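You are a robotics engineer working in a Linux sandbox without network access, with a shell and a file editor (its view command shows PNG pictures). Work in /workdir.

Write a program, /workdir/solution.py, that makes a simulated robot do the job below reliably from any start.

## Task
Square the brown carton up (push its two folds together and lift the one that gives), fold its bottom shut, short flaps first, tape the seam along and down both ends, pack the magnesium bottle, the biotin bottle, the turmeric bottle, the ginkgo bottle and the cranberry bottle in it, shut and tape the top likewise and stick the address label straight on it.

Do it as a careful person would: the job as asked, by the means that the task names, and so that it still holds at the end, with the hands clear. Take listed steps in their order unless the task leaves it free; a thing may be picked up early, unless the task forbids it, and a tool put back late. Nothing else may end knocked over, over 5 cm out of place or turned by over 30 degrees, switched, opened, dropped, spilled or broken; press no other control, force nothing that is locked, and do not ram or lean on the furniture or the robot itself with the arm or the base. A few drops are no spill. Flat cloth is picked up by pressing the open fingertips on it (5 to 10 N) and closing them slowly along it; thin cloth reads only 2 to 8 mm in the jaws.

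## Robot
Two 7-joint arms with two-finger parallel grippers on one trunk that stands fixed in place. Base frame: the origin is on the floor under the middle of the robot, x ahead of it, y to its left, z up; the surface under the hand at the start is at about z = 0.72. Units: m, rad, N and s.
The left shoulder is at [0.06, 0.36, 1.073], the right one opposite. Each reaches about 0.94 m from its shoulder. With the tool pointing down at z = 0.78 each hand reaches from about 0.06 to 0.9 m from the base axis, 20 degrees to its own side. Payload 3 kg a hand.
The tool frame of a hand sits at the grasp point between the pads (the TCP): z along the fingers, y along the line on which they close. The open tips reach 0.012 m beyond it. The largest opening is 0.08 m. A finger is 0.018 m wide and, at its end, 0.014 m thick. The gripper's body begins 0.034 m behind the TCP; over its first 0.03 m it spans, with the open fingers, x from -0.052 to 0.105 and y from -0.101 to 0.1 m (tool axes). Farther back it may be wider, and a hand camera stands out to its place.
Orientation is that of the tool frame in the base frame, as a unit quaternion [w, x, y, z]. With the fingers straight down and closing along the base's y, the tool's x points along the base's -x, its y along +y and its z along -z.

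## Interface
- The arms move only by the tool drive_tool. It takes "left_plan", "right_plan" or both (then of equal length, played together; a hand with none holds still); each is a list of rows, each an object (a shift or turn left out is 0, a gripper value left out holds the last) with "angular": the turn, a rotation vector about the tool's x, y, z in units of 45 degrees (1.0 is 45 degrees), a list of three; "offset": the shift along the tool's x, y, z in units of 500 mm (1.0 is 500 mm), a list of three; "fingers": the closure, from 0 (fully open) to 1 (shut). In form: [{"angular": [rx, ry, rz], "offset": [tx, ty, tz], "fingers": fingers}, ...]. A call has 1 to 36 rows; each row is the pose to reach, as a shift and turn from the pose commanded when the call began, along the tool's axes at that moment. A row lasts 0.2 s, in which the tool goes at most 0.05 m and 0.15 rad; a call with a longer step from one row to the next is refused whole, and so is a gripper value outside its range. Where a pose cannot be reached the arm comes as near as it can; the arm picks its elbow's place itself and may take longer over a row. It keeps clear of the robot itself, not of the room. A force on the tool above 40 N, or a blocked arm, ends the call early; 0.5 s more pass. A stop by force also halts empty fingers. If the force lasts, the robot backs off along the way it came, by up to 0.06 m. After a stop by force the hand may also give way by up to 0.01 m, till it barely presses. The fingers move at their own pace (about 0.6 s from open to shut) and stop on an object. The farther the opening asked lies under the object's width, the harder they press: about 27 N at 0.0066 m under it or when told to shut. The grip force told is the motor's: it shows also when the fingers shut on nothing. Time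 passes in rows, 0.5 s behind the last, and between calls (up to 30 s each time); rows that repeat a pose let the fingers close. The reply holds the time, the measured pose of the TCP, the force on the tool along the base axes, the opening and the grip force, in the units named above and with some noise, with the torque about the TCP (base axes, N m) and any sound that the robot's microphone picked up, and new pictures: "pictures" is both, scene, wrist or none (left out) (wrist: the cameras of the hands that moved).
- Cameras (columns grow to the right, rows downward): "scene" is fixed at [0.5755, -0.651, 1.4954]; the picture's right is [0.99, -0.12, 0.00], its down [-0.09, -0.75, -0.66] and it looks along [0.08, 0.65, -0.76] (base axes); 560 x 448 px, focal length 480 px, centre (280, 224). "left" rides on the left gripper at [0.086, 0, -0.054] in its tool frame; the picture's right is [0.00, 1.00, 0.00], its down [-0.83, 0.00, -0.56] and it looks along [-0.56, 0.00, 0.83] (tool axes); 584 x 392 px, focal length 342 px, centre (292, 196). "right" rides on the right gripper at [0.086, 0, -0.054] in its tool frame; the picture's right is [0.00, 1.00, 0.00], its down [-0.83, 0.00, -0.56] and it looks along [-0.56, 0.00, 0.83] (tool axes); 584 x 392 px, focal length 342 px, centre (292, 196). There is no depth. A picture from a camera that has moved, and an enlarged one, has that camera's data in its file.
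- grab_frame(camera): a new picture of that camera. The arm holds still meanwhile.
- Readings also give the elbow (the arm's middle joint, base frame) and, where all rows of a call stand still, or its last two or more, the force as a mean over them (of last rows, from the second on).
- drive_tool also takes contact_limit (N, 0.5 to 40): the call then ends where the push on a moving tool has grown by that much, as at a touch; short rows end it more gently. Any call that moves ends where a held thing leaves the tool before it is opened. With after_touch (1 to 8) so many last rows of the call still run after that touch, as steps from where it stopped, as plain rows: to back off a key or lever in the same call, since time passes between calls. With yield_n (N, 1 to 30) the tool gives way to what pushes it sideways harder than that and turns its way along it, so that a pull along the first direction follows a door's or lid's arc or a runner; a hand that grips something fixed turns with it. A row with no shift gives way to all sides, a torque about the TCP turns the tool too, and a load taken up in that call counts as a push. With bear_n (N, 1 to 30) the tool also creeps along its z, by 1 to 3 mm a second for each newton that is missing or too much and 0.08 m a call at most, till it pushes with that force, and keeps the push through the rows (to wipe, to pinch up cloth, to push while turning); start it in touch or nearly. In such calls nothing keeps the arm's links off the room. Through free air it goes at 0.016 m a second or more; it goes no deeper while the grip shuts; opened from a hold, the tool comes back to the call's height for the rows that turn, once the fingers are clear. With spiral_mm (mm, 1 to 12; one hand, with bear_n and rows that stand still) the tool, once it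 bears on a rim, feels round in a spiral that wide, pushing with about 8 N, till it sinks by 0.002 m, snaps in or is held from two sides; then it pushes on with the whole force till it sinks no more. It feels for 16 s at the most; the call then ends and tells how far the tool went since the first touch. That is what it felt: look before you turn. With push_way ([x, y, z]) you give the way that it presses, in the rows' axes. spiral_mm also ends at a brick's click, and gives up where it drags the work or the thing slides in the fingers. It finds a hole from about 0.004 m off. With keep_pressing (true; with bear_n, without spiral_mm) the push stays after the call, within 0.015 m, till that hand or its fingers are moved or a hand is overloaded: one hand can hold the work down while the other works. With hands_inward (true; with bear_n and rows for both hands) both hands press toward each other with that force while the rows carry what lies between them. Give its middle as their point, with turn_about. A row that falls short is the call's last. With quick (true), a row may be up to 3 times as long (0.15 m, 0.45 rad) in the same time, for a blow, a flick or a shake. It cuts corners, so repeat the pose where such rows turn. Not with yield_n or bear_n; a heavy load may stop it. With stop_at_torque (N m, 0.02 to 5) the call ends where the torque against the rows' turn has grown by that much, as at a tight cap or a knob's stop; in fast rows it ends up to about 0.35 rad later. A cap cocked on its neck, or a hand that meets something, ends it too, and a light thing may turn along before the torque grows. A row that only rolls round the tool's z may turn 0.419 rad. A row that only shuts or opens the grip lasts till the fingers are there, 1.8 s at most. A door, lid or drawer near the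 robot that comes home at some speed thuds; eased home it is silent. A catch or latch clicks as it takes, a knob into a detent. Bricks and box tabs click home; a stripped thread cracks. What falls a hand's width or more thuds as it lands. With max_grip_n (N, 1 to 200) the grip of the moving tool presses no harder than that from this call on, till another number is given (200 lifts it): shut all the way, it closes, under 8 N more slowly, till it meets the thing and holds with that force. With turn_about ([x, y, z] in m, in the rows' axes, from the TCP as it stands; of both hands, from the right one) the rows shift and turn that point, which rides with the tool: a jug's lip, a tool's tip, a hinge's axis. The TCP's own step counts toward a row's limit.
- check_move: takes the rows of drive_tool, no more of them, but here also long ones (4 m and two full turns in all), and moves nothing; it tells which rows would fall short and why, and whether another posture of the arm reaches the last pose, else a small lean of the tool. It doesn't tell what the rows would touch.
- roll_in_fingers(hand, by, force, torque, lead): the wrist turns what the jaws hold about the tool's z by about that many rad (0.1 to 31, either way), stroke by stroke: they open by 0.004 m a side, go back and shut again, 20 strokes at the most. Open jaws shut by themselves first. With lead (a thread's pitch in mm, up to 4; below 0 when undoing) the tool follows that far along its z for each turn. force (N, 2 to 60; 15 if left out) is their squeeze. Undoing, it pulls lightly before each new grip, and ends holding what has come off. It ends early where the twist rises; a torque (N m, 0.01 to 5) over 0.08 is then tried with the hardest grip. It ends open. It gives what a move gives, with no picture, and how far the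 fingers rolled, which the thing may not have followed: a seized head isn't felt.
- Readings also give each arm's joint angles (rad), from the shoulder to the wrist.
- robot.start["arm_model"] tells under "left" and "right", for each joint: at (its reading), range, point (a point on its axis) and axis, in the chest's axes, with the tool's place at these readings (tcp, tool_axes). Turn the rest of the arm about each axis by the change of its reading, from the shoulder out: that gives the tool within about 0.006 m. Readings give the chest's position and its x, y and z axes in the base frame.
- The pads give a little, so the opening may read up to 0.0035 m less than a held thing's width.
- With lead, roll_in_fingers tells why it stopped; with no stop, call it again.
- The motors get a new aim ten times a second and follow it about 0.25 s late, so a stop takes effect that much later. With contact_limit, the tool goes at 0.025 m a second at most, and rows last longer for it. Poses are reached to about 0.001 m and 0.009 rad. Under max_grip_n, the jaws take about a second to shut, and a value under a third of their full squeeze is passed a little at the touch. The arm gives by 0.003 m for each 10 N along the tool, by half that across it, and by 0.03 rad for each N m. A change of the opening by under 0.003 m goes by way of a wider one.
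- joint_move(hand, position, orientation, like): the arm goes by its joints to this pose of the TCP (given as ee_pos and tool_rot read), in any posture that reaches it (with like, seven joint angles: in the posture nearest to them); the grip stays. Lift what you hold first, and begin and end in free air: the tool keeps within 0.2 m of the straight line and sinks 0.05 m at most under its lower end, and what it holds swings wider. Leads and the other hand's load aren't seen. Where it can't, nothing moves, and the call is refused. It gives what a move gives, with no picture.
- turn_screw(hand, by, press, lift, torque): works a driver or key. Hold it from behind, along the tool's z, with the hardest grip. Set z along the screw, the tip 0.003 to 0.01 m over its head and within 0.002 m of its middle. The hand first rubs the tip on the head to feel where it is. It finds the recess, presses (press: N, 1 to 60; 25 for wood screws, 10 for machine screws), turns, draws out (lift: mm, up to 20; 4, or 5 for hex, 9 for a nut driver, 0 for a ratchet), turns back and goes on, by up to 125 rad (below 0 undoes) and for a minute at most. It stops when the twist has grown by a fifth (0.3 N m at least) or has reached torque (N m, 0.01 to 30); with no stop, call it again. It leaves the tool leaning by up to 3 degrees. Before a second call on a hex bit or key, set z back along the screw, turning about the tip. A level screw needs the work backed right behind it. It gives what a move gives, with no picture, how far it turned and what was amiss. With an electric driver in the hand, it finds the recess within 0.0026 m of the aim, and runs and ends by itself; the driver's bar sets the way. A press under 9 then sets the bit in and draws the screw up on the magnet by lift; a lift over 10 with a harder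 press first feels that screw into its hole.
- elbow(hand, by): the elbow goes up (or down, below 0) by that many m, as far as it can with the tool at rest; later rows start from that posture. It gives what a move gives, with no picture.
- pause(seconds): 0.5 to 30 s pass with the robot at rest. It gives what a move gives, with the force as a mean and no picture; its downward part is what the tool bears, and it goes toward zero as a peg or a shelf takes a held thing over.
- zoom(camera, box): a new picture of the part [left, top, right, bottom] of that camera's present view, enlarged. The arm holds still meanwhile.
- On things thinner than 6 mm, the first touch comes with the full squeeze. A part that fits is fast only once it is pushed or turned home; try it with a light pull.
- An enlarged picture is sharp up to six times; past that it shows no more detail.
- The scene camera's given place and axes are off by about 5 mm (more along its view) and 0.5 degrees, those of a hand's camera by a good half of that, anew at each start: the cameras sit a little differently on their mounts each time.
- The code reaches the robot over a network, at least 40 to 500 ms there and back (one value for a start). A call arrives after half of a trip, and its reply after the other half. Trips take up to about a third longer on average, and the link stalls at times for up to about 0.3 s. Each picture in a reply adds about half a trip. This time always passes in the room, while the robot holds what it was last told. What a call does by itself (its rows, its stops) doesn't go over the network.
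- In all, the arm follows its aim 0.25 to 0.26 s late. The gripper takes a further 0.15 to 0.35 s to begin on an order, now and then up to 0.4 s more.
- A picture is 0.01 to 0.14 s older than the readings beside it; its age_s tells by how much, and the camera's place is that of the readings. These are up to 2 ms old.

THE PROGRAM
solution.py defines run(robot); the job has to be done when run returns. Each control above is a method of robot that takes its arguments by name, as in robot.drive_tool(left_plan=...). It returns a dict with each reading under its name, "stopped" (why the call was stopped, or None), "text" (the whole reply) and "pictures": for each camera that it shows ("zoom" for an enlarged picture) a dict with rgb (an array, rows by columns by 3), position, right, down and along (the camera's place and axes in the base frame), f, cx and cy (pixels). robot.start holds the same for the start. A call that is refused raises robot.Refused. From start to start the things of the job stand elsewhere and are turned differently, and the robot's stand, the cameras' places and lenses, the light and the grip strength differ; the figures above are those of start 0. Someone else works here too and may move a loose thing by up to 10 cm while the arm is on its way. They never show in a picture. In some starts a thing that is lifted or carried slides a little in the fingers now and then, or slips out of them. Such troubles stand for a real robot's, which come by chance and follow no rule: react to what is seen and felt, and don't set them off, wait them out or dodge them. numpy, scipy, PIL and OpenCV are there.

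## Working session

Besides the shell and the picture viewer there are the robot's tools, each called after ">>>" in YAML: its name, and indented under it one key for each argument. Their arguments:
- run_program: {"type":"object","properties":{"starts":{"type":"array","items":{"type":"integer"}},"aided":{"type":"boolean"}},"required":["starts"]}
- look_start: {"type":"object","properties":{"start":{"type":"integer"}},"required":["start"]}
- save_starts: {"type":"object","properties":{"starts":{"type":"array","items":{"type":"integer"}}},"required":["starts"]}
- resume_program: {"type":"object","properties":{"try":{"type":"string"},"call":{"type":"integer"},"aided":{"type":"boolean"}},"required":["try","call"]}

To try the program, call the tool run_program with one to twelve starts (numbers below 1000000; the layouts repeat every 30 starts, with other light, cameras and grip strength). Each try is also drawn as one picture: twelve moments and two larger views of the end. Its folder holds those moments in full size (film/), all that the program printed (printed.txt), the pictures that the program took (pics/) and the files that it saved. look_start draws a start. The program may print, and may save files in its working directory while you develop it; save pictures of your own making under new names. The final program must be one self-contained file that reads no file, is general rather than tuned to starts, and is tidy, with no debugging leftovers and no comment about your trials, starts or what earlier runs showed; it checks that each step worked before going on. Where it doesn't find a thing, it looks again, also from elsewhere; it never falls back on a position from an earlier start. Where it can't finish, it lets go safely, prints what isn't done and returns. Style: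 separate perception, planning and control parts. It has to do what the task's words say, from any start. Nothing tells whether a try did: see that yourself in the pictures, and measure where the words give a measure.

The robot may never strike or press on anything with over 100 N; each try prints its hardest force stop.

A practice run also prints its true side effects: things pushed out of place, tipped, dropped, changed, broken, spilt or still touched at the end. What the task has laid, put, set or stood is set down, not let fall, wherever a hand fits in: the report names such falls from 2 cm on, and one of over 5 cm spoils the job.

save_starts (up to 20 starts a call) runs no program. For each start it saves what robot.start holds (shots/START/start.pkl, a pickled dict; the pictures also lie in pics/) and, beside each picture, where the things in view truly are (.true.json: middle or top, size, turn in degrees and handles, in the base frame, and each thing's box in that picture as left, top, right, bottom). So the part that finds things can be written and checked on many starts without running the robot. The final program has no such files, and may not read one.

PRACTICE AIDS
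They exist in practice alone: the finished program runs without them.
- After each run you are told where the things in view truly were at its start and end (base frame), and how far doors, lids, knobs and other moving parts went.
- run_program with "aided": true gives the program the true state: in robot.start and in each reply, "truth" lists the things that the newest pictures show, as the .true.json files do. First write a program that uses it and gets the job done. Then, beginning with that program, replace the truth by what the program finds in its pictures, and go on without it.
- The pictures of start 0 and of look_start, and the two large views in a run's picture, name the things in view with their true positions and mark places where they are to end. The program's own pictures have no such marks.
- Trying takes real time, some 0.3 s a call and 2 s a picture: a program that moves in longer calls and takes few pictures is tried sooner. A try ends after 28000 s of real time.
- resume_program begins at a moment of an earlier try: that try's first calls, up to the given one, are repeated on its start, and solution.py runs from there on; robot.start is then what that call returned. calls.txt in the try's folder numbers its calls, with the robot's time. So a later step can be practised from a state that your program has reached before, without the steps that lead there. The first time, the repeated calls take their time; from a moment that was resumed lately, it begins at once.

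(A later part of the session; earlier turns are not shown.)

```bash
cd /workdir; cat dev/src/20_planning.py
```

```text
# ======================================================================================== planning
# These functions only compute poses of the hands. Most work in a frame of the carton.

HIGH, CARRY_HEIGHT, CARTON_FLOOR = 1.12, 0.95, TABLE + 0.0075
SHOULDER = {hand: vec(0.06, 0.36 * SIDE[hand]) for hand in HANDS}
CAMERA_IN_TOOL = Pose(vec(0.086, 0, -0.054), axes(vec(-0.56, 0, 0.83), Y))
ROLLER_IN_TOOL, ROLLER_RADIUS = vec(-0.1725, -0.031, 0.003), 0.012

# Arm postures, as joint angles, for the kinds of work.
POSTURES = {
    "down": {"left": (0.3, 0.4, 0.2, 1.8, 0.0, 1.0, 0.5), "right": (0.0, 0.5, 0.0, 1.7, 0.0, 1.0, 0.0)},
    "from the side": {"left": (0.08, 0.46, 0.17, 1.82, 1.38, 1.12, 0.94), "right": (-0.65, 0.51, 0.53, 1.82, 0.99, 1.34, 0.93)},
    "against the sides": {"left": (0.04, 0.66, 0.41, 1.99, 1.78, 0.97, 0.0), "right": (-0.67, 0.64, 0.63, 2.17, 1.27, 1.1, 0.07)},
    "across": {"left": (0.46, 0.77, 0.43, 1.27, -0.32, 1.17, -0.66), "right": (-0.3, 0.7, 0.3, 1.6, 0.2, 1.0, -1.5)},
    "level pinch": {"left": (1.13, 1.08, 0.05, 1.74, -1.98, 1.49, 1.27)},
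    "upright pinch": {"left": (0.86, 0.77, 0.08, 1.86, -2.18, 1.31, -0.45)},
    "forward": {"left": (0.04, 0.8, 0.24, 1.6, -2.0, 0.4, 0.4)},
    "looking back": {"left": (0.5, 0.1, 0.3, 1.9, -0.2, 1.0, 0.5), "right": (-0.1, 0.6, 0.5, 1.4, -0.5, 1.0, -2.6)},
}


def yaw_of(R):
    """How far a hand that points down is turned, counted within the range of the wrist's last joint."""
    return wrap(np.degrees(np.arctan2(-R[0, 1], R[1, 1])) + 70) - 70


def half_turn(start, end):
    """The hand's orientation halfway through its turn about the vertical, going round the way that the wrist can."""
    return turn(Z, (yaw_of(end) - yaw_of(start)) / 2) @ start


def joints_for(hand, posture, R):
    """The joint angles of a posture; pointing down, the last joint follows the hand's turn."""
    return (vec(*POSTURES[posture][hand]) + np.eye(7)[6] * np.radians(yaw_of(R)) * (posture == "down")).tolist()


def pointing(heading, dip):
    """Fingers level at this heading, then dipped; the hand's camera is on top, and ahead once they point down."""
    return turn(Z, heading) @ turn(Y, dip) @ axes(X, Z)


def from_side(hand, dip):
    return pointing(-90 * SIDE[hand], dip)


def tip_at(point, R, gap=None, edge=0.0):
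    """The pose that puts the fingers' end at a point: its edge on the camera's side (1) or the other one (-1)."""
    return Pose(point - R @ vec(0.009 * edge, 0, 0.012), R, gap)


def looking(eye, target):
    """The pose in which the hand's camera is at eye and looks at the target, with the fingers beyond it."""
    along = unit(target - eye)
    return (Pose(eye, axes(along, np.cross(Z, along))) @ CAMERA_IN_TOOL.inverse()).opened(0.08)


def carton_viewpoints(carton, wide):
    middle = carton_frame(carton).p
    back, out = (0.18, 0.33) if wide else (0.22, 0.22)
    height = (1.19 if carton["stance"] == UPSIDE_DOWN else 1.15) + 0.04 * wide
    return {hand: looking(vec(middle[0] - back, middle[1] + out * SIDE[hand], height), middle) for hand in HANDS}


def side_viewpoint(hand, carton):
    middle = carton_frame(carton).p
    return looking(vec(0.44, middle[1] + 0.38 * SIDE[hand], 1.16), middle)


def seam_viewpoints(carton):
    """From where the right camera sees the seam with its far end, and the left one with its near end."""
    rim = rim_frame(carton)
    return {"right": rim @ Pose(vec(0.17, -0.04, 0.12), pointing(0, 72), 0.08),
            "left": looking(rim.point(vec(-0.27, 0.1, 0.24)), rim.point(vec(-0.03, 0, -0.02)))}


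def viewpoints(hand, near):
    """Places for a camera with what to look at: around the place where a thing was, then all over the table."""
    targets = [vec(near["x"], near["y"], TABLE)] if near else []
    targets += [vec(0.75, y * SIDE[hand], TABLE) for y in (0.38, 0.15, -0.05)]
    return [(vec(min(target[0] - 0.22, 0.64), target[1] + aside, 1.1), target) for target in targets for aside in (0.1, -0.1)]


def within(frame, path):
    return [frame @ pose for pose in path]


def half_turned(carton):
    """The same standing carton, described from its other end."""
    flaps = dict(zip(FLAPS, (carton[name] for name in FLAPS[2:] + FLAPS[:2])))
    return {**carton, **flaps, "yaw": wrap(carton["yaw"] + 180)}


def astray(thing, goal, reach, angle):
    return np.hypot(thing["x"] - goal["x"], thing["y"] - goal["y"]) > reach or abs(wrap(thing["yaw"] - goal["yaw"])) > angle


def carry_frames(carton, goal, lift=0.0, count=12):
    """Frames of the carton on its way to the goal frame, its lowest corner so far above the table."""
    start = carton_frame(carton)
    corners, spin = start.local(np.vstack(carton_shape(carton))), rotation_between(start.R, goal.R)
    frames = []
    for k in np.linspace(0, 1, count + 1):
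        frame = Pose(start.p + k * (goal.p - start.p), start.R @ Rotation.from_rotvec(k * spin).as_matrix())
        frames.append(frame.moved((TABLE + lift - frame.point(corners)[:, 2].min()) * Z))
    return frames + [goal]


def flap_pinch(carton, goal):
    """In the carton's frame: the left hand pinching the more upright long flap, to slide the carton to the goal."""
    name = "left" if abs(carton["left"]) < abs(carton["right"]) + 10 else "right"
    out, z = on_flap(carton[name], 0.059, SIDE_WALL, 0)
    midway = carton["yaw"] + wrap(goal["yaw"] - carton["yaw"]) / 2
    heading = min((0, 180), key=lambda turned: abs(wrap(turned + midway - 80)))
    return Pose(vec(0, SIDE[name] * out, WALL / 2 + z), pointing(heading, 90), 0.03)


# ------------------------------------------------------------------------------- room on the table

def flat_spot(table_edge, bottles):
    """Where the flat carton is squared up: its bottom flaps out over the table's edge, clear of the bottles."""
    x = table_edge + 0.083
    nearest = min([place["y"] for place in bottles.values() if place["x"] < x + 0.17], default=1.0)
    return {"x": x, "y": min(-0.1, nearest - 0.215), "yaw": 0.0}


def standing_spot(table_edge, bottles, stance, folded):
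    """Where the squared carton stands: across for folding its bottom in, lengthwise for all that follows."""
    nearest = min([place["y"] for place in bottles.values() if place["x"] < table_edge + 0.24], default=1.0)
    y = min(-0.122, nearest - 0.19)
    if stance == UPRIGHT:
        return {"x": table_edge + 0.083, "y": y, "yaw": 0.0}
    return {"x": table_edge + 0.112, "y": y, "yaw": 0.0} if folded else {"x": table_edge + 0.134, "y": y, "yaw": -90.0}


def out_of_reach(place):
    """Whether a bottle is too far off to be packed from there."""
    return np.linalg.norm(vec(place["x"], place["y"]) - SHOULDER["left"]) > 0.81


def in_the_way(place):
    """Whether a bottle is where the carton will be handled, or out of reach."""
    return place["y"] < 0.06 or out_of_reach(place)


def bottle_spot(others, bare, table_edge, near):
    """A place on the bare table, to the left of the carton, that is well away from the other bottles."""
    x, y = np.meshgrid(MAP_X, MAP_Y, indexing="ij")
    apart = np.min([np.hypot(x - place["x"], y - place["y"]) for place in others] + [np.full(x.shape, 0.08)], axis=0)
    fitting = (x > table_edge + 0.045) & (x < 0.78) & (y > 0.11) & (y < 0.28)
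    off = np.hypot(x - np.clip(near["x"], table_edge + 0.12, 0.75), y - np.clip(near["y"], 0.14, 0.24))
    return best_place((fitting * (0.1 + apart + 0.05 * bare - 0.2 * off))[None])[0]


def gun_spot(gun, carton, goal):
    """The nearest place at which the tape gun is clear of the flat carton's way and of the fingers at its fold."""
    outline = np.vstack([ring(GUN_ROLL_RADIUS, GUN_ROLL, 24), patch((-0.155, 0), (0.0, 0.0))]) @ np.eye(2, 3)
    frames = [place_of({name: carton[name] + k * (goal[name] - carton[name]) for name in goal}) for k in (0.4, 0.6, 0.8, 1)]

    def clear(place):
        for frame in frames:
            x, y, _ = frame.local(place_of(place).point(outline)).T
            if np.any((np.abs(x) < 0.14) & (y > -0.265) | (np.abs(x) < 0.04) & (y > -0.3)):
                return False
        return True

    shifts = sorted(patch((0, 0.08), (-0.08, 0), 0.005), key=np.linalg.norm)
    places = [{**gun, "x": gun["x"] + dx, "y": gun["y"] + dy} for dx, dy in shifts]
    return next((place for place in places if clear(place)), places[-1])


# ------------------------------------------------------------------------------------ squaring up
# In the place of the lying carton: the middle of the wall on the table, z from the table's top.

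def left_fold_pose(y, z, lean):
    return tip_at(vec(0, y, z), pointing(-90, 90 - lean), 0.0, 1)


def right_fold_pose(y, z, lean):
    return tip_at(vec(0, y, z), pointing(90, 90 - lean), 0.0, 1)


def folds_at(corner, left_fold, force):
    """The fingertips at both folds with the carton opened so far, squeezing with about this force."""
    lean = np.interp(corner, (20, 50), (7, 28))
    height = max(0.0037, 0.018 * sin(lean) + 0.0015)
    left = left_fold - 0.5 * (height - 0.0037) * cos(corner) / sin(corner) - 0.0006 * force
    right = left_fold - LENGTH - WIDTH * cos(corner) + 0.0006 * force
    return left_fold_pose(left, height, lean), right_fold_pose(right, 0.0075 + WIDTH * sin(corner), 10)


def overbend_pose(corner):
    """The right fingertip on the rising wall."""
    radius, sag = np.interp(corner, (90, 110), (WIDTH, 0.135)), np.interp(corner, (90, 110), (0.015, 0))
    return right_fold_pose(-LENGTH / 2 - radius * cos(corner) - CARD * sin(corner),
                           CARD + radius * sin(corner) - CARD * cos(corner) - sag, 0)


LYING_PINCH = Pose(vec(-0.112, -0.034, 0.002), axes(X, Y))


# --------------------------------------------------------------------------------------- the flaps
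# In the rim's frame.

def on_flap(angle, radius, wall, proud=CARD):
    """How far out from the middle and how high a point of a flap's outer face is."""
    return wall - radius * sin(angle) + proud * cos(angle), radius * cos(angle) + proud * sin(angle)


def pinch_fold(hand, deep):
    """Fold a short flap down with one finger and, holding it, draw the far long flap over it with the other.

    The carton stands across, and the frame's x points to that long flap. The light carton stays where it is because
    the long flap is squeezed toward the finger that presses. A deep fold needs the flap to lean inward already.
    Gives the ways in, down, shut and out.
    """
    side = SIDE[hand]
    inset = 0.092 if deep else 0.056

    def pose(out, z, roll=30, gap=0.08):
        R = turn(Y, -roll) @ from_side(hand, 14)
        return tip_at(vec(SIDE_WALL - inset, side * out, z), R, gap, -1).moved((gap / 2 + 0.014) * vec(cos(roll), 0, sin(roll)))

    arc = [on_flap(angle, 0.033, END_WALL) for angle in np.linspace(0, 90, 10)]
    out, low = END_WALL - 0.033, -0.0095
    if deep:
        stages = [(30, 0.076), (30, 0.072), (30, 0.068), (30, 0.064), (30, 0.06), (29, 0.056), (28, 0.052), (26, 0.048),
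                  (24, 0.044)] + [(roll, 0.04) for roll in range(21, -1, -3)]
    else:
        stages = [(30, gap) for gap in np.arange(0.076, 0.015, -0.004)]
    shut = [pose(out, low, *stage) for stage in stages + stages[-2:2:-1]]
    return ([pose(arc[0][0] + back, arc[0][1] - SHORT_DROP) for back in (0.05, 0.015)],
            [pose(y, z - SHORT_DROP) for y, z in arc] + [pose(out, low)], shut,
            [pose(out, 0.008, gap=0.064), pose(END_WALL + 0.04, 0.008, gap=0.064)])


def long_flap_push(hand, angle):
    """Both fingertips of a hand against a standing long flap."""
    out, z = on_flap(angle, 0.048, SIDE_WALL)
    return tip_at(vec(0, SIDE[hand] * (out + 0.018 * max(0, sin(30 - angle))), z), from_side(hand, 30), 0.07, -1)


def long_flap_spread(hand, angle):
    """The shut fingers inside a long flap that is bent outward so far."""
    side = SIDE[hand]
    R = pointing(90 * side, 90 + np.interp(angle, (40, 70), (15, 0)))
    return tip_at(vec(0, side * (WIDTH / 2 + 0.058 * sin(angle)), 0.058 * cos(angle)), R, 0.0, np.clip((90 - angle) / 17, -1, 1))


def long_flap_lift(hand, angle, x, gap):
    """The fingertips under a long flap that lies spread, and behind it as it is brought up and over."""
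    R = from_side(hand, np.interp(angle, (-90, 0, 60), (20, 25, 35)))
    normal = vec(0, SIDE[hand] * cos(angle), sin(angle))
    out, z = on_flap(angle, 0.055, SIDE_WALL, CARD + 0.009 * abs(R[:, 0] @ normal))
    return tip_at(vec(x, SIDE[hand] * out, z), R, gap)


def short_flap_push(hand, end, angle, gap, radius):
    """The hand's finger behind the short flap at the far (1) or near (-1) end."""
    out, z = on_flap(angle, np.interp(angle, (30, 90), (0.06, radius)), END_WALL)
    return tip_at(vec(end * out + max(gap / 2, 0.014), SIDE[hand] * 0.04, z - SHORT_DROP), from_side(hand, 40), gap, -1)


def seam_hold(x, y, z):
    """The left hand astride the seam, a finger on each long flap."""
    return tip_at(vec(x, y, z), pointing(180, 110), 0.08, 1)


def seam_sweep(angle):
    """The left hand bringing the left long flap down with its left finger, to end astride the seam."""
    out, z = on_flap(angle, np.interp(angle, (0, 90), (0.055, 0.037)), SIDE_WALL)
    return seam_hold(-0.05, out - 0.04, z)


def side_hold(z):
    """The left hand on the left long flap, out of the tape's way."""
    return tip_at(vec(0, 0.058, z), from_side("left", 25), 0.08, -1)


def side_squeeze(hand, clearance):
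    """In the frame of the carton upside down: fingertips on a long wall, placed for tipping it over."""
    point = vec(-0.06, SIDE[hand] * (WIDTH / 2 + CARD + clearance), 0.029)
    return tip_at(point, turn(Y, -40) @ from_side(hand, 12), 0.04, 1)


# ------------------------------------------------------------------------------------------ taping
# In the frame of the lid's middle, seen in its plane of x and z.

def gun_pose(x, z, slant):
    """The roller at this point, the gun hanging straight down or slanted with its handle toward the robot."""
    R = turn(Y, -slant) @ np.column_stack([Z, X, Y])
    return Pose(vec(x, 0, z) - R @ ROLLER_IN_TOOL, R)


def way_to_hang(lid, station):
    """In the base frame: the gun is turned and tipped on its way to the station, its roller always low over the table."""
    return [Pose(vec(0.72, lid.p[1] - 0.28, TABLE + 0.085), pointing(90, 90)),
            Pose(vec(station.p[0], lid.p[1] - 0.2, TABLE + 0.2), pointing(90, 40)), station]


class TapePoint(NamedTuple):
    """The roller's middle, the direction (from x toward z) in which the carton bears it, the gun's slant, the force."""
    x: float
    z: float
    bearing: float
    slant: float
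    force: float

    @property
    def normal(self):
        return vec(cos(self.bearing), 0, sin(self.bearing))

    @property
    def give(self):
        """How far the arm yields there for each newton."""
        lever = np.linalg.norm(np.cross(gun_pose(0, 0, self.slant).p, self.normal))
        return 0.00025 + 0.022 * lever ** 2


def tape_path():
    """Up the far wall; round onto the seam; along the seam, clear of the ledge at its end, and down the near wall."""
    end, r, k, clear = LENGTH / 2 + CARD, ROLLER_RADIUS, 0.004, 0.006

    def corner(x, radius, bearings, slant, force):
        return [TapePoint(x + radius * cos(b), -k + radius * sin(b), b, slant, force) for b in bearings]

    up = [TapePoint(end + r, z, 0, 0, 5.5) for z in (-0.048, -0.048, -0.04, -0.03, -0.02, -0.011)]
    onto = (corner(end - k, r + k, (2, 20, 40, 60, 80), 0, 5.5)
            + [TapePoint(x, r, 90, 0, 7) for x in (0.098, 0.09, 0.075, 0.06, 0.045)])
    along = ([TapePoint(x, r, 90, np.interp(-x, (-0.045, 0.09), (0, 70)), 7) for x in np.linspace(0.045, -0.1, 9)]
             + corner(k - end, r + k + clear, (110, 135, 160), 74, 0) + [TapePoint(-end - r - clear, -0.01, 180, 76, 0)]
             + [TapePoint(-end - r, z, 180, 76, 6) for z in (-0.01, -0.015, -0.022, -0.03, -0.04, -0.05)])
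    return up, onto, along


# ------------------------------------------------------------------------------- bottles and label

# Places in the carton, in the order in which they are tried; five are enough unless a bottle has fallen in.
CORNERS = [(-0.05, -0.028), (-0.05, 0.029), (0.05, -0.029), (0.05, 0.029)]
PLACES_INSIDE = [(0.0, 0.0), *CORNERS, *((x, y) for x in (0.015, 0.05, -0.015, -0.05) for y in (0.0, 0.032, -0.032))]


def packing_hand(x):
    """The hand's turn and lean for a place so far along the carton, to keep clear of the standing short flaps."""
    return (-45, DOWN) if x == 0 else (0 if x > 0 else -180, turn(Y, -8) @ DOWN)


def packing_pose(bottle, carton, x, y):
    yaw, held = packing_hand(x)
    return (rim_frame(carton) @ Pose(vec(x, y, 0), turn(Z, yaw) @ held)).at_height(CARTON_FLOOR + bottle.height - 0.001)


def within_walls(carton, place):
    x, y, _ = place_of(carton).local(place_of(place).p)
    return carton["stance"] == UPRIGHT and abs(x) < LENGTH / 2 and abs(y) < WIDTH / 2


def inside_viewpoints(carton):
    rim = rim_frame(carton)
    return [looking(rim.point(vec(-0.07, aside, 0.3)), rim.point(-0.04 * Z)) for aside in (0.045, -0.045)]


def cap_grip(bottle, place, R):
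    return Pose(vec(place["x"], place["y"], TABLE + bottle.height - 0.001), R)


def reaching(place):
    """How the left hand is turned to take a bottle from above; for a far one it points outward, camera up."""
    dx, dy = vec(place["x"], place["y"]) - SHOULDER["left"]
    distance = np.hypot(dx, dy)
    if distance < 0.78:
        return DOWN
    return pointing(np.degrees(np.arctan2(dy, dx)), np.interp(distance, (0.78, 0.83, 0.87), (80, 68, 58)))


def packing_turn(place, yaw):
    """How much of its turn for the place in the carton the hand can make before it takes the bottle."""
    distance = np.linalg.norm(vec(place["x"], place["y"]) - SHOULDER["left"])
    return yaw if distance < 0.74 else max(yaw, -45)


RAISED_HEADING, RAISED_DIP = -105, 20

# The gripper's body, camera, wrist and half open fingers, each by two opposite corners in the tool's frame.
GRIPPER = np.array([((-0.034, -0.102, -0.11), (0.034, 0.102, -0.034)), ((0.0, -0.04, -0.1), (0.105, 0.04, -0.034)),
                    ((-0.052, -0.052, -0.3), (0.052, 0.052, -0.034)), ((-0.009, -0.042, -0.034), (0.009, 0.042, 0.012))])


def cloud(shape):
    """Points scattered through the solids of a shape."""
    random = np.random.default_rng(0)
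    return np.vstack([random.dirichlet(np.full(len(solid), 1.2 / len(solid)), 300) @ solid for solid in shape])


def room(hand, pose, points):
    """How far the gripper keeps from these points, from the table and from the end of its arm's reach."""
    local = pose.local(points)[:, None]
    lowest = min(pose.point(block(*part.T))[:, 2].min() for part in GRIPPER)
    stretch = np.linalg.norm(pose.point(-0.21 * Z) - vec(*SHOULDER[hand], 1.073))
    return min(np.maximum(GRIPPER[:, 0] - local, local - GRIPPER[:, 1]).max(2).min(), lowest - TABLE + 0.004, 0.795 - stretch)


def roomiest(poses, firm, yielding):
    """The left hand's pose that keeps best clear of things, and of the firm ones at any rate; the first of equals."""
    def merit(pose):
        least = [min(room("left", pose, points), 0.008) for points in (firm, yielding)]
        return least[0] + 0.05 * least[1] if least[0] > -0.002 else -1.0

    best = max(poses, key=merit)
    return best if merit(best) > -1 else None


def lying_grips(bottle, place, by_cap):
    """Grips on a lying bottle, the plainest first. One on its cap has the camera on that side, to end on top."""
    leans = [(0, 90 + RAISED_DIP)] if by_cap else [(heading, dip) for dip in (90, 75, 105, 60, 45) for heading in (180, 0)]
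    along = bottle.height / 2 - 0.007 if by_cap else -0.008
    return [place_of(place, TABLE + bottle.width / 2) @ Pose(vec(along, 0, 0.001 + 0.0003 * abs(roll)), turn(X, roll) @ pointing(*lean))
            for roll in (0, 10, -10, 20, -20) for lean in leans]


def raised_grips(bottle):
    """Where the hand may end when it has stood a bottle up, holding its cap from the side."""
    return [Pose(vec(x, y, TABLE + bottle.height - 0.007), pointing(RAISED_HEADING, RAISED_DIP))
            for y in (0.16, 0.13, 0.2) for x in (0.68, 0.65, 0.72, 0.62)]


def raising_way(grip, end, height, wrist_roll):
    """Carry the lying bottle at this height, turn it the way that the wrist's last joint allows, and tip it upright."""
    heading = np.degrees(np.arctan2(grip.R[0, 1], -grip.R[1, 1]))
    swing = wrap(RAISED_HEADING - heading)
    swing += 360 * (swing < 0 and wrist_roll < 0)
    over = Pose(vec(end.p[0], end.p[1], height), pointing(heading, 90 + RAISED_DIP))
    turning = [over._replace(R=turn(Z, k * swing) @ over.R) for k in np.linspace(0, 1, 5)]
    tipping = [Pose(end.p, pointing(RAISED_HEADING, dip)).at_height(max(height, end.p[2] + 0.012))
               for dip in (90 + RAISED_DIP - 20, RAISED_DIP)]
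    return [grip.moved(0.01 * Z), grip.moved(0.3 * (end.p - grip.p)).at_height(height), *turning, *tipping]


def end_for_end(bottle, place):
    """The lying bottle with its band in the same place, and its cap at the other end."""
    x, y, _ = place_of(place).point(-0.18 * bottle.height * X)
    return {**place, "x": x, "y": y, "yaw": wrap(place["yaw"] + 180)}


def label_hand(dip):
    """Fingers pointing ahead and dipped, one above the other."""
    return axes(vec(cos(dip), 0, -sin(dip)), Y)


def label_pinch(label):
    """The pads close on the label's free end, in a plane through the line where it leaves the feeder."""
    R = label_hand(32)
    bend = vec(0.038 - LABEL_LENGTH / 2, 0, 0)
    return place_of(label, label["z"]) @ Pose(bend - 0.034 * R[:, 2], R, 0.05)


def label_lay(slope, dip):
    """In the lid's frame: the label's far end rests on the lid and the label rises from there to the fingers."""
    R = label_hand(dip)
    return Pose(vec(0.05 - 0.075 * cos(slope), -0.03, 0.075 * sin(slope)) - 0.034 * R[:, 2], R)



LABEL_LAY = ((52, 32), (45, 34), (35, 37), (25, 40), (15, 44), (7, 48), (1, 48))
LABEL_PIN = tip_at(vec(0.035, -0.03, 0), pointing(0, 112), 0.0, 1)
```

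```bash
cd /workdir; cat dev/src/30_control.py; sed -n 1,330p dev/src/40_job.py
```

```text
# ========================================================================================= control


class Trouble(Exception):
    """A move did not go as planned; the step may be tried again."""


class GiveUp(Exception):
    """The job cannot be finished."""


class Arms:
    """Drives the two arms along poses given in the base frame."""

    def __init__(self, robot):
        self.robot = robot
        self.reply = robot.start
        self.aim = {hand: self.pose(hand) for hand in HANDS}
        self.sounds = []

    def pose(self, hand):
        w, x, y, z = self.reply[hand + "_tool_rot"]
        return Pose(np.array(self.reply[hand + "_ee_pos"], float), Rotation.from_quat([x, y, z, w]).as_matrix())

    def gap(self, hand):
        return self.reply[hand + "_finger_gap"]

    def force(self, hand):
        return np.array(self.reply.get(hand + "_mean force", self.reply[hand + "_wrist_force"]), float)

    def move(self, step=0.04, swing=0.12, **arguments):
        """Lead one hand or both through their waypoints, in rows of at most step m and swing rad.

        Tells whether a touch that was asked for (contact_limit) ended the move.
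        """
        ways = {hand: arguments.pop(hand) for hand in HANDS if hand in arguments}
        ways = {hand: [way] if isinstance(way, Pose) else list(way) for hand, way in ways.items()}
        rows = {hand: [] for hand in ways}
        here = dict(self.aim)
        for goals in zip(*ways.values()):
            legs = {hand: (here[hand], goal, rotation_between(here[hand].R, goal.R)) for hand, goal in zip(ways, goals)}
            count = max(max(np.linalg.norm(goal.p - start.p) / step, np.linalg.norm(spin) / swing)
                        for start, goal, spin in legs.values())
            count = max(1, int(np.ceil(count - 1e-6)))
            for hand, (start, goal, spin) in legs.items():
                rows[hand] += [Pose(start.p + k * (goal.p - start.p),
                                    start.R @ Rotation.from_rotvec(k * spin).as_matrix(), goal.gap)
                               for k in np.arange(1, count + 1) / count]
                here[hand] = goal
        total = len(next(iter(rows.values())))
        return any(self._drive({hand: row[i:i + 36] for hand, row in rows.items()}, arguments)
                   for i in range(0, total, 36))

    def _drive(self, rows, options):
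        plans = {hand + "_plan": [self._row(hand, pose) for pose in poses] for hand, poses in rows.items()}
        self.reply = self.robot.drive_tool(**plans, **options)
        self.sounds += [line for line in self.reply["text"].splitlines() if line.startswith("heard")]
        stopped = self.reply["stopped"]
        short = [hand for hand in rows if hand + " hand out of reach" in self.reply["text"]]
        for hand, poses in rows.items():
            led_astray = stopped or hand in short or "bear_n" in options
            self.aim[hand] = self.pose(hand) if led_astray else poses[-1].opened(None)
        if stopped:
            if "contact_limit" in options and "as much as was asked" in stopped:
                return True
            raise Trouble(stopped)
        for hand in short:
            if np.linalg.norm(self.aim[hand].p - rows[hand][-1].p) > 0.015:
                raise Trouble(f"the {hand} hand does not reach its goal")
        return False

    def _row(self, hand, pose):
        start = self.aim[hand]
        row = {"offset": (start.local(pose.p) / 0.5).tolist(),
               "angular": (rotation_between(start.R, pose.R) / (np.pi / 4)).tolist()}
        if pose.gap is not None:
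            row["fingers"] = float(np.clip(1 - pose.gap / 0.08, 0, 1))
        return row

    def shift(self, hand, shift, **options):
        return self.move(**{hand: self.aim[hand].moved(shift)}, **options)

    def grip(self, hand, gap):
        self.move(**{hand: self.aim[hand].opened(gap)}, max_grip_n=200)
        return self.gap(hand)

    def press(self, hand, force, rows=5):
        """Bear straight down with this force and keep doing so while the other hand works."""
        here = self.aim[hand]
        self.move(**{hand: [here] * rows}, bear_n=force, push_way=(-Z @ here.R).tolist(), keep_pressing=True)

    def heard(self, sound):
        """Whether there was such a sound since this was last asked."""
        sounds, self.sounds = self.sounds, []
        return any(sound in line for line in sounds)

    def lean_on(self, hand, way, force):
        """Set a hand down gently at the end of its way, and keep bearing down there."""
        self.move(**{hand: way[:-1] + [way[-1].moved(0.018 * Z)]})
        self.move(**{hand: way[-1].moved(-0.002 * Z)}, step=0.005, contact_limit=6)
        self.press(hand, force, 8)

    def weigh(self, hand, seconds=0.6):
        self.reply = self.robot.pause(seconds=seconds)
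        return self.force(hand)

    def settle(self, **goals):
        """Go to these poses and take out what the arms miss them by; gives what had to be added to each."""
        self.move(**goals, step=0.005)
        for _ in range(2):
            self.move(**{hand: self.aim[hand].moved(0.7 * (goal.p - self.pose(hand).p)) for hand, goal in goals.items()})
        return {hand: self.aim[hand].p - goal.p for hand, goal in goals.items()}

    def rise(self, height, *hands):
        """Lift those of the hands that are lower than this."""
        low = {hand: self.aim[hand].at_height(height) for hand in hands if self.aim[hand].p[2] < height - 0.005}
        if low:
            self.move(**low)

    def repose(self, hand, pose, posture):
        """Go to a pose in free air by the joints, ending near the named posture."""
        x, y, z, w = Rotation.from_matrix(pose.R).as_quat().tolist()
        try:
            self.reply = self.robot.joint_move(hand=hand, position=pose.p.tolist(), orientation=[w, x, y, z],
                                               like=joints_for(hand, posture, pose.R))
        except self.robot.Refused as refusal:
            raise Trouble(str(refusal)) from refusal
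        self.aim[hand] = self.pose(hand)

    def picture(self, hand):
        return self.robot.grab_frame(camera=hand)["pictures"][hand]


class Roller:
    """Leads the roller of the tape gun, which the right hand holds, over the carton by feel."""

    def __init__(self, arms, lid, shift):
        self.arms, self.lid, self.shift = arms, lid, shift
        self.weight = None

    def pose(self, x, z, slant):
        return self.lid @ gun_pose(x, z, slant) @ self.shift.inverse()

    def place(self, hand_pose):
        return self.lid.local((hand_pose @ self.shift).point(ROLLER_IN_TOOL))

    def meet_wall(self, point):
        """Touch the far wall at this point; gives the trim, by which the hand has to be led off its plan."""
        arms = self.arms
        self.weight = arms.weigh("right", 1.0)
        miss = self.place(arms.pose("right")) - self.place(arms.aim["right"])
        if not arms.move(right=self.pose(point.x - 0.018, point.z, 0), step=0.003, contact_limit=2):
            raise Trouble("the tape gun did not meet the carton")
        return vec(self.place(arms.pose("right"))[0] - point.x, 0, 0) - miss

    def follow(self, path, trim):
        """Roll along the path, mending the trim by the force with which the carton bears the roller."""
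        first_trim = trim
        for point in path:
            on_a_face = point.force > 0 and point.bearing % 90 == 0
            for _ in range(7):
                sunk = trim - point.give * point.force * point.normal
                self.arms.move(right=self.pose(point.x, point.z, point.slant).moved(self.lid.R @ sunk), step=0.008, swing=0.06)
                excess = (self.arms.force("right") - self.weight) @ self.lid.R @ point.normal - point.force
                too_light = on_a_face and point.force + excess < 4.7
                may_sink = point.force > 0 and (first_trim - trim) @ point.normal < 0.022
                trim = trim + point.normal * np.clip((1.2 if too_light else 0.5) * point.give * excess, -0.002 * may_sink, 0.002)
                if not (too_light and may_sink):
                    break
            if on_a_face and point.force + excess < 1.5:
                raise Trouble("the roller has lost the carton")
        return trim
# ========================================================================================= the job


class Job:
    """Looks at the carton, does the step that its state calls for, and looks again to see what came of it."""
    TRIES = 6

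    def __init__(self, robot):
        self.arms = Arms(robot)
        self.cameras = {hand: Camera(hand) for hand in HANDS}
        self.carton = None
        self.expected = []
        self.table_edge = None
        self.bare_table = None
        self.bottles = {}
        self.gun = self.gun_home = self.gun_seat = self.label = None
        self.in_hand = dict.fromkeys(HANDS)
        self.taken_at = None
        self.sealed = set()
        self.lost = {}
        self.packed, self.places_inside, self.jumbled = [], list(PLACES_INSIDE), False
        self.label_drawn = self.labelled = False
        self.tries = Counter()

    def run(self):
        self.survey()
        self.work()

    def work(self):
        while True:
            try:
                self.look()
                step = self.next_step()
                if step is None:
                    return
                self.tries[step.__name__, self.carton["stance"]] += 1
                if self.tries[step.__name__, self.carton["stance"]] > self.TRIES:
                    raise GiveUp(f"the step '{step.__name__.replace('_', ' ')}' does not succeed")
                step()
            except Trouble as trouble:
                print("Trying again:", trouble)
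                self.tries["trouble"] += 1
                if self.tries["trouble"] > 12:
                    raise GiveUp(str(trouble)) from trouble
                self.back_off()

    def next_step(self):
        carton = self.carton
        less, more = sorted((carton["left"], carton["right"]))
        if self.lost:
            return self.fetch_gun if "gun" in self.lost else self.find_slipped_bottle
        if carton["stance"] == LYING:
            if any(in_the_way(place) for place in self.bottles.values()):
                return self.make_room
            opened = carton["corner"] > 12
            if astray(carton, self.spot(), 0.009 + 0.025 * opened, 3 + 2 * opened) or carton["x"] > self.table_edge + 0.094:
                return self.draw_near
            return self.square_up if opened else self.push_folds
        if carton["stance"] == UPSIDE_DOWN:
            if "bottom" in self.sealed and less > 60:
                return self.tip_over
            if less > 30:
                return self.seal
            if astray(carton, self.spot(), 0.025, 8):
                return self.slide
            return self.fold_bottom_in if more < 38 else self.fold_bottom_shut
        if carton["stance"] == ON_END:
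            return self.stand_upright
        if self.labelled:
            return None
        if "top" in self.sealed and less > 60:
            return self.stick_label
        if len(self.packed) < len(BOTTLES):
            if more > -70:
                return self.slide if not self.packed and more > -20 and astray(carton, self.spot(), 0.012, 5) else self.spread_flaps
            return self.pack
        if min(carton["far"], carton["near"]) > 55:
            return self.seal if less > 30 else self.shut_top
        return self.shut_top if more < -60 else self.spread_flaps

    def spot(self):
        """Where the carton belongs for the work that is due."""
        carton = self.carton
        if carton["stance"] == LYING:
            return flat_spot(self.table_edge, self.bottles)
        return standing_spot(self.table_edge, self.bottles, carton["stance"], max(carton["left"], carton["right"]) >= 38)

    # ------------------------------------------------------------------------------------- looking

    def view(self, hand):
        hands = {name: self.arms.pose(name).opened(self.arms.gap(name)) for name in HANDS}
        return View(self.arms.picture(hand), self.cameras[hand], hands)

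    def view_from(self, hand, pose):
        self.come(hand, pose, "down")
        return self.view(hand)

    def views_from(self, **poses):
        self.arms.move(**poses)
        return [self.view(hand) for hand in poses]

    def search(self, find, hand, near):
        """Look for a thing from one place after another, beginning where it is thought to be."""
        views = []
        for eye, target in viewpoints(hand, near):
            views = views[-1:] + [self.view_from(hand, looking(eye, target))]
            found = find(views) if len(views) > 1 else None
            if found:
                return found
        return None

    def seek(self, name, find, hand, near):
        found = self.search(find, hand, near)
        if found is None:
            raise GiveUp(f"the {name} is nowhere to be seen")
        return found

    def survey(self):
        front = self.views_from(left=Pose(vec(0.52, 0.1, 1.08), DOWN, 0.08), right=Pose(vec(0.5, -0.24, 1.08), DOWN, 0.08))
        above = self.views_from(left=Pose(vec(0.7, 0.1, 1.07), pointing(90, 90)), right=Pose(vec(0.7, -0.4, 1.07), pointing(-90, 90)))
        carton = find_flat_carton(front) or find_flat_carton(above)
        if carton is None:
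            raise GiveUp("the flat carton is nowhere to be seen")
        self.carton = calibrate(self.cameras, carton, front + above)
        left = front[:1] + self.views_from(left=Pose(vec(0.7, 0.32, 1.05), pointing(90, 90)))
        self.table_edge = find_table_edge(above + left[1:])
        self.bare_table = bare_table(left)
        self.label = find_label(left, LABEL_ON_FEEDER, FEEDER_YAWS)
        self.gun = self.gun_home = find_gun([front[1], above[1]]) or self.seek("tape gun", find_gun, "right", None)
        for bottle in BOTTLES:
            self.bottles[bottle.name] = find_bottle(left, bottle, self.table_edge) or self.seek_bottle(bottle, None)

    def seek_bottle(self, bottle, near):
        return self.seek(bottle.name + " bottle", lambda views: find_bottle(views, bottle, self.table_edge), "left", near)

    def look(self):
        """Find the carton anew with both cameras, from a second pair of places if the first leaves doubt."""
        guesses = self.expected + [self.carton]
        self.part_hands()
        for wide in (False, True):
            poses = carton_viewpoints(guesses[0], wide)
            for hand, pose in poses.items():
                self.come(hand, pose, "down")
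            if self.recognise([self.view(hand) for hand in HANDS], guesses):
                self.expected = []
                return
        raise Trouble("the carton cannot be made out")

    def recognise(self, views, guesses):
        carton, support = track_carton(views, guesses)
        if support > 0.6:
            standing = carton["stance"] in (UPSIDE_DOWN, UPRIGHT)
            self.carton = half_turned(carton) if standing and abs(wrap(carton["yaw"] + 45)) > 90 else carton
        return support > 0.6

    def glance(self, *hands):
        """Bring the carton's state up to date from where these hands are; tells how far it has moved."""
        before = self.carton
        if not self.recognise([self.view(hand) for hand in hands], self.expected + [before]):
            raise Trouble("the carton cannot be made out")
        self.expected = []
        return np.hypot(self.carton["x"] - before["x"], self.carton["y"] - before["y"])

    def expect(self, **changes):
        self.expected.insert(0, {**self.carton, **changes})

    # -------------------------------------------------------------------------------------- moving

    def come(self, hand, pose, posture):
        """Bring a hand through the free air to a pose, by its joints if it has to turn far."""
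        arms = self.arms
        if np.linalg.norm(rotation_between(arms.aim[hand].R, pose.R)) > 0.9:
            arms.rise(HIGH - 0.04, hand)
            arms.repose(hand, pose.at_height(max(pose.p[2], HIGH - 0.04)), posture)
        arms.move(**{hand: [pose.at_height(max(pose.p[2], arms.aim[hand].p[2])), pose]})

    def stand_by(self, hand):
        """Take a hand out of the other's way, to where its camera sees the carton."""
        self.come(hand, side_viewpoint(hand, self.carton), "down")

    def part_hands(self):
        """Lift the hands, and take each to its own side of the carton."""
        self.arms.rise(HIGH - 0.04, *HANDS)
        lacking = {hand: 0.13 - SIDE[hand] * (pose.p[1] - carton_frame(self.carton).p[1]) for hand, pose in self.arms.aim.items()}
        aside = {hand: self.arms.aim[hand].moved(SIDE[hand] * way * Y) for hand, way in lacking.items() if way > 0.02}
        if aside:
            self.arms.move(**aside)

    def back_off(self):
        """Put down what is held, which may itself go wrong once, and take the hands up and away."""
        for action in (self.unload, self.unload, self.withdraw):
            for hand in HANDS[::-1]:
                try:
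                    action(hand)
                except Trouble as trouble:
                    print("While backing off:", trouble)

    def unload(self, hand):
        """Put what the hand holds back where it came from, or note where the hand has lost it."""
        arms, held = self.arms, self.in_hand[hand]
        if held and arms.gap(hand) < 0.012:
            self.lost[held], self.in_hand[hand] = dict(zip("xy", arms.aim[hand].p)), None
            arms.grip(hand, 0.03)
        elif held == "gun":
            arms.move(right=[arms.aim[hand].moved(0.02 * Z), arms.aim[hand].at_height(1.17)])
            self.put_gun(self.gun)
        elif held:
            self.put_bottle(self.taken_at)

    def withdraw(self, hand):
        arms = self.arms
        here = arms.aim[hand]
        if here.p[2] < HIGH - 0.06:
            if 0.001 < arms.gap(hand) < 0.02:
                arms.grip(hand, 0.03)
            arms.move(**{hand: here.moved(-0.06 * here.R[:, 2])}, step=0.02)
            arms.rise(HIGH - 0.04, hand)

    def pinch(self, pose, posture, approach=0.05):
        """Close the left fingers on a flap."""
        self.come("left", pose.moved(-approach * pose.R[:, 2]), posture)
        self.arms.move(left=pose, step=0.02)
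        if not 0.001 < self.arms.grip("left", 0.0) < 0.006:
            raise Trouble("the fingers did not catch the flap")

    def let_go_of_flap(self):
        if self.arms.gap("left") < 0.001:
            raise Trouble("the flap has slipped from the fingers")
        self.arms.grip("left", 0.03)
        self.arms.shift("left", 0.07 * Z)

    def carry_by_flap(self, *stations):
        """Bring the pinched carton into one stance and place after the other, and let go of it."""
        grip = carton_frame(self.carton).inverse() @ self.arms.aim["left"]
        for start, goal in zip((self.carton, *stations), stations):
            self.expected.insert(0, goal)
            frames = carry_frames(start, carton_frame(goal), 0.003 * (start["stance"] == goal["stance"]))
            self.arms.move(left=[frame @ grip for frame in frames], step=0.02)
        self.let_go_of_flap()

    # ---------------------------------------------------------------------------------- squaring up

    def make_room(self):
        self.stand_by("right")
        for _ in range(3):
            for bottle in BOTTLES:
                if in_the_way(self.bottles[bottle.name]):
                    self.move_bottle_aside(bottle)

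    def draw_near(self):
        """Drag the lying carton to the table's edge under two fingertips."""
        arms, goal = self.arms, self.spot()
        aside = gun_spot(self.gun, self.carton, goal)
        if astray(self.gun, aside, 0.002, 1):
            self.stand_by("left")
            self.take_gun()
            self.put_gun(aside)
            return
        corner = self.carton["corner"]
        touch = tip_at(vec(0, -WIDTH * cos(corner) * (0.5 if corner < 12 else 1), 2 * CARD + WIDTH * sin(corner)), DOWN, 0.08)
        start = place_of(self.carton) @ touch
        self.stand_by("left")
        self.come("right", start.moved(0.03 * Z), "down")
        arms.move(right=start.moved(0.002 * Z), step=0.01)
        arms.move(right=[arms.aim["right"]] * 5, bear_n=6)
        self.expect(**goal)
        arms.move(right=(place_of(goal) @ touch).at_height(arms.aim["right"].p[2]), step=0.01, swing=0.05, bear_n=6)
        arms.shift("right", 0.05 * Z)

    def push_folds(self):
        """Push the two folds together, lift the one that gives, and open the carton till it stays partly open."""
        arms, place = self.arms, place_of(self.carton)
        left, right = LENGTH / 2, -LENGTH / 2 - WIDTH
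        starts = {"left": place @ left_fold_pose(left + 0.005, 0.0037, 7), "right": place @ right_fold_pose(right - 0.005, 0.009, 10)}
        for hand, pose in starts.items():
            self.come(hand, pose.at_height(0.95), "down")
        arms.move(**{hand: pose.moved(0.02 * Z) for hand, pose in starts.items()})
        trim = arms.settle(**starts)
        across = place.R[:, 1]

        def squeeze(inward, lift=0.0):
            arms.move(left=starts["left"].moved(trim["left"] - inward * across),
                      right=starts["right"].moved(trim["right"] + inward * across + lift * Z))
            return (arms.force("left") - arms.force("right")) @ across / 2, (arms.pose("left").p - arms.pose("right").p) @ across

        for inward in np.arange(0.004, 0.015, 0.0012):
            force, span = squeeze(inward)
            if force > 7:
                break
        else:
            raise Trouble("the fingers did not meet the folds")
        for more, lift in ((0.0015, 0.01), (0.003, 0.02), (0.005, 0.02), (0.007, 0.02), (0.009, 0.022)):
            if span - squeeze(inward + more, lift)[1] > 0.0027:
                break
        if span - (arms.pose("left").p - arms.pose("right").p) @ across < 0.0015:
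            raise Trouble("the fold did not rise")
        fold = place.local(arms.pose("left").point(vec(0.009, 0, 0.012)))[1]
        path = [folds_at(corner, fold - 0.0004 * (corner - 15), np.interp(corner, (20, 30, 50), (8, 5.5, 3.5)))
                for corner in range(20, 51, 5)]
        self.expect(corner=19.0, y=self.carton["y"] - 0.014)
        arms.move(**{hand: [(place @ poses[i]).moved(trim[hand]) for poses in path] for i, hand in enumerate(HANDS)},
                  step=0.005, swing=0.03)
        lowered = place @ right_fold_pose(fold - 0.014 - LENGTH - WIDTH * cos(18), CARD + WIDTH * sin(18), 10)
        arms.move(right=lowered, step=0.008)
        arms.move(left=arms.aim["left"].moved(0.005 * across + 0.15 * Z), right=lowered.moved(-0.015 * across))

    def square_up(self):
        """Holding the carton by a flap, bend it past square till it springs back to square; then stand it up."""
        arms, place = self.arms, place_of(self.carton)
        self.stand_by("right")
        self.pinch((place @ LYING_PINCH).opened(0.03), "level pinch", 0.042)
        for _ in range(3):
            corner = self.carton["corner"]
            if corner > 82:
                break
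            start = place @ overbend_pose(corner - 1)
            self.come("right", start.moved(-0.02 * place.R[:, 1]), "down")
            self.expect(corner=86.0)
            arms.move(right=[place @ overbend_pose(angle) for angle in np.linspace(corner, 132, 16)], step=0.02)
            for angle in np.arange(133.5, 143, 1.5):
                arms.move(right=place @ overbend_pose(angle))
                if np.linalg.norm(arms.force("right")) > 5:
                    break
            arms.move(right=[place @ overbend_pose(back) for back in np.linspace(angle, 70, 8)], step=0.02)
            arms.shift("right", -0.03 * place.R[:, 1] + 0.15 * Z)
            self.stand_by("right")
            self.glance("right")
            place = place_of(self.carton)
        if self.carton["corner"] < 78:
            raise Trouble("the carton does not stay square")
```

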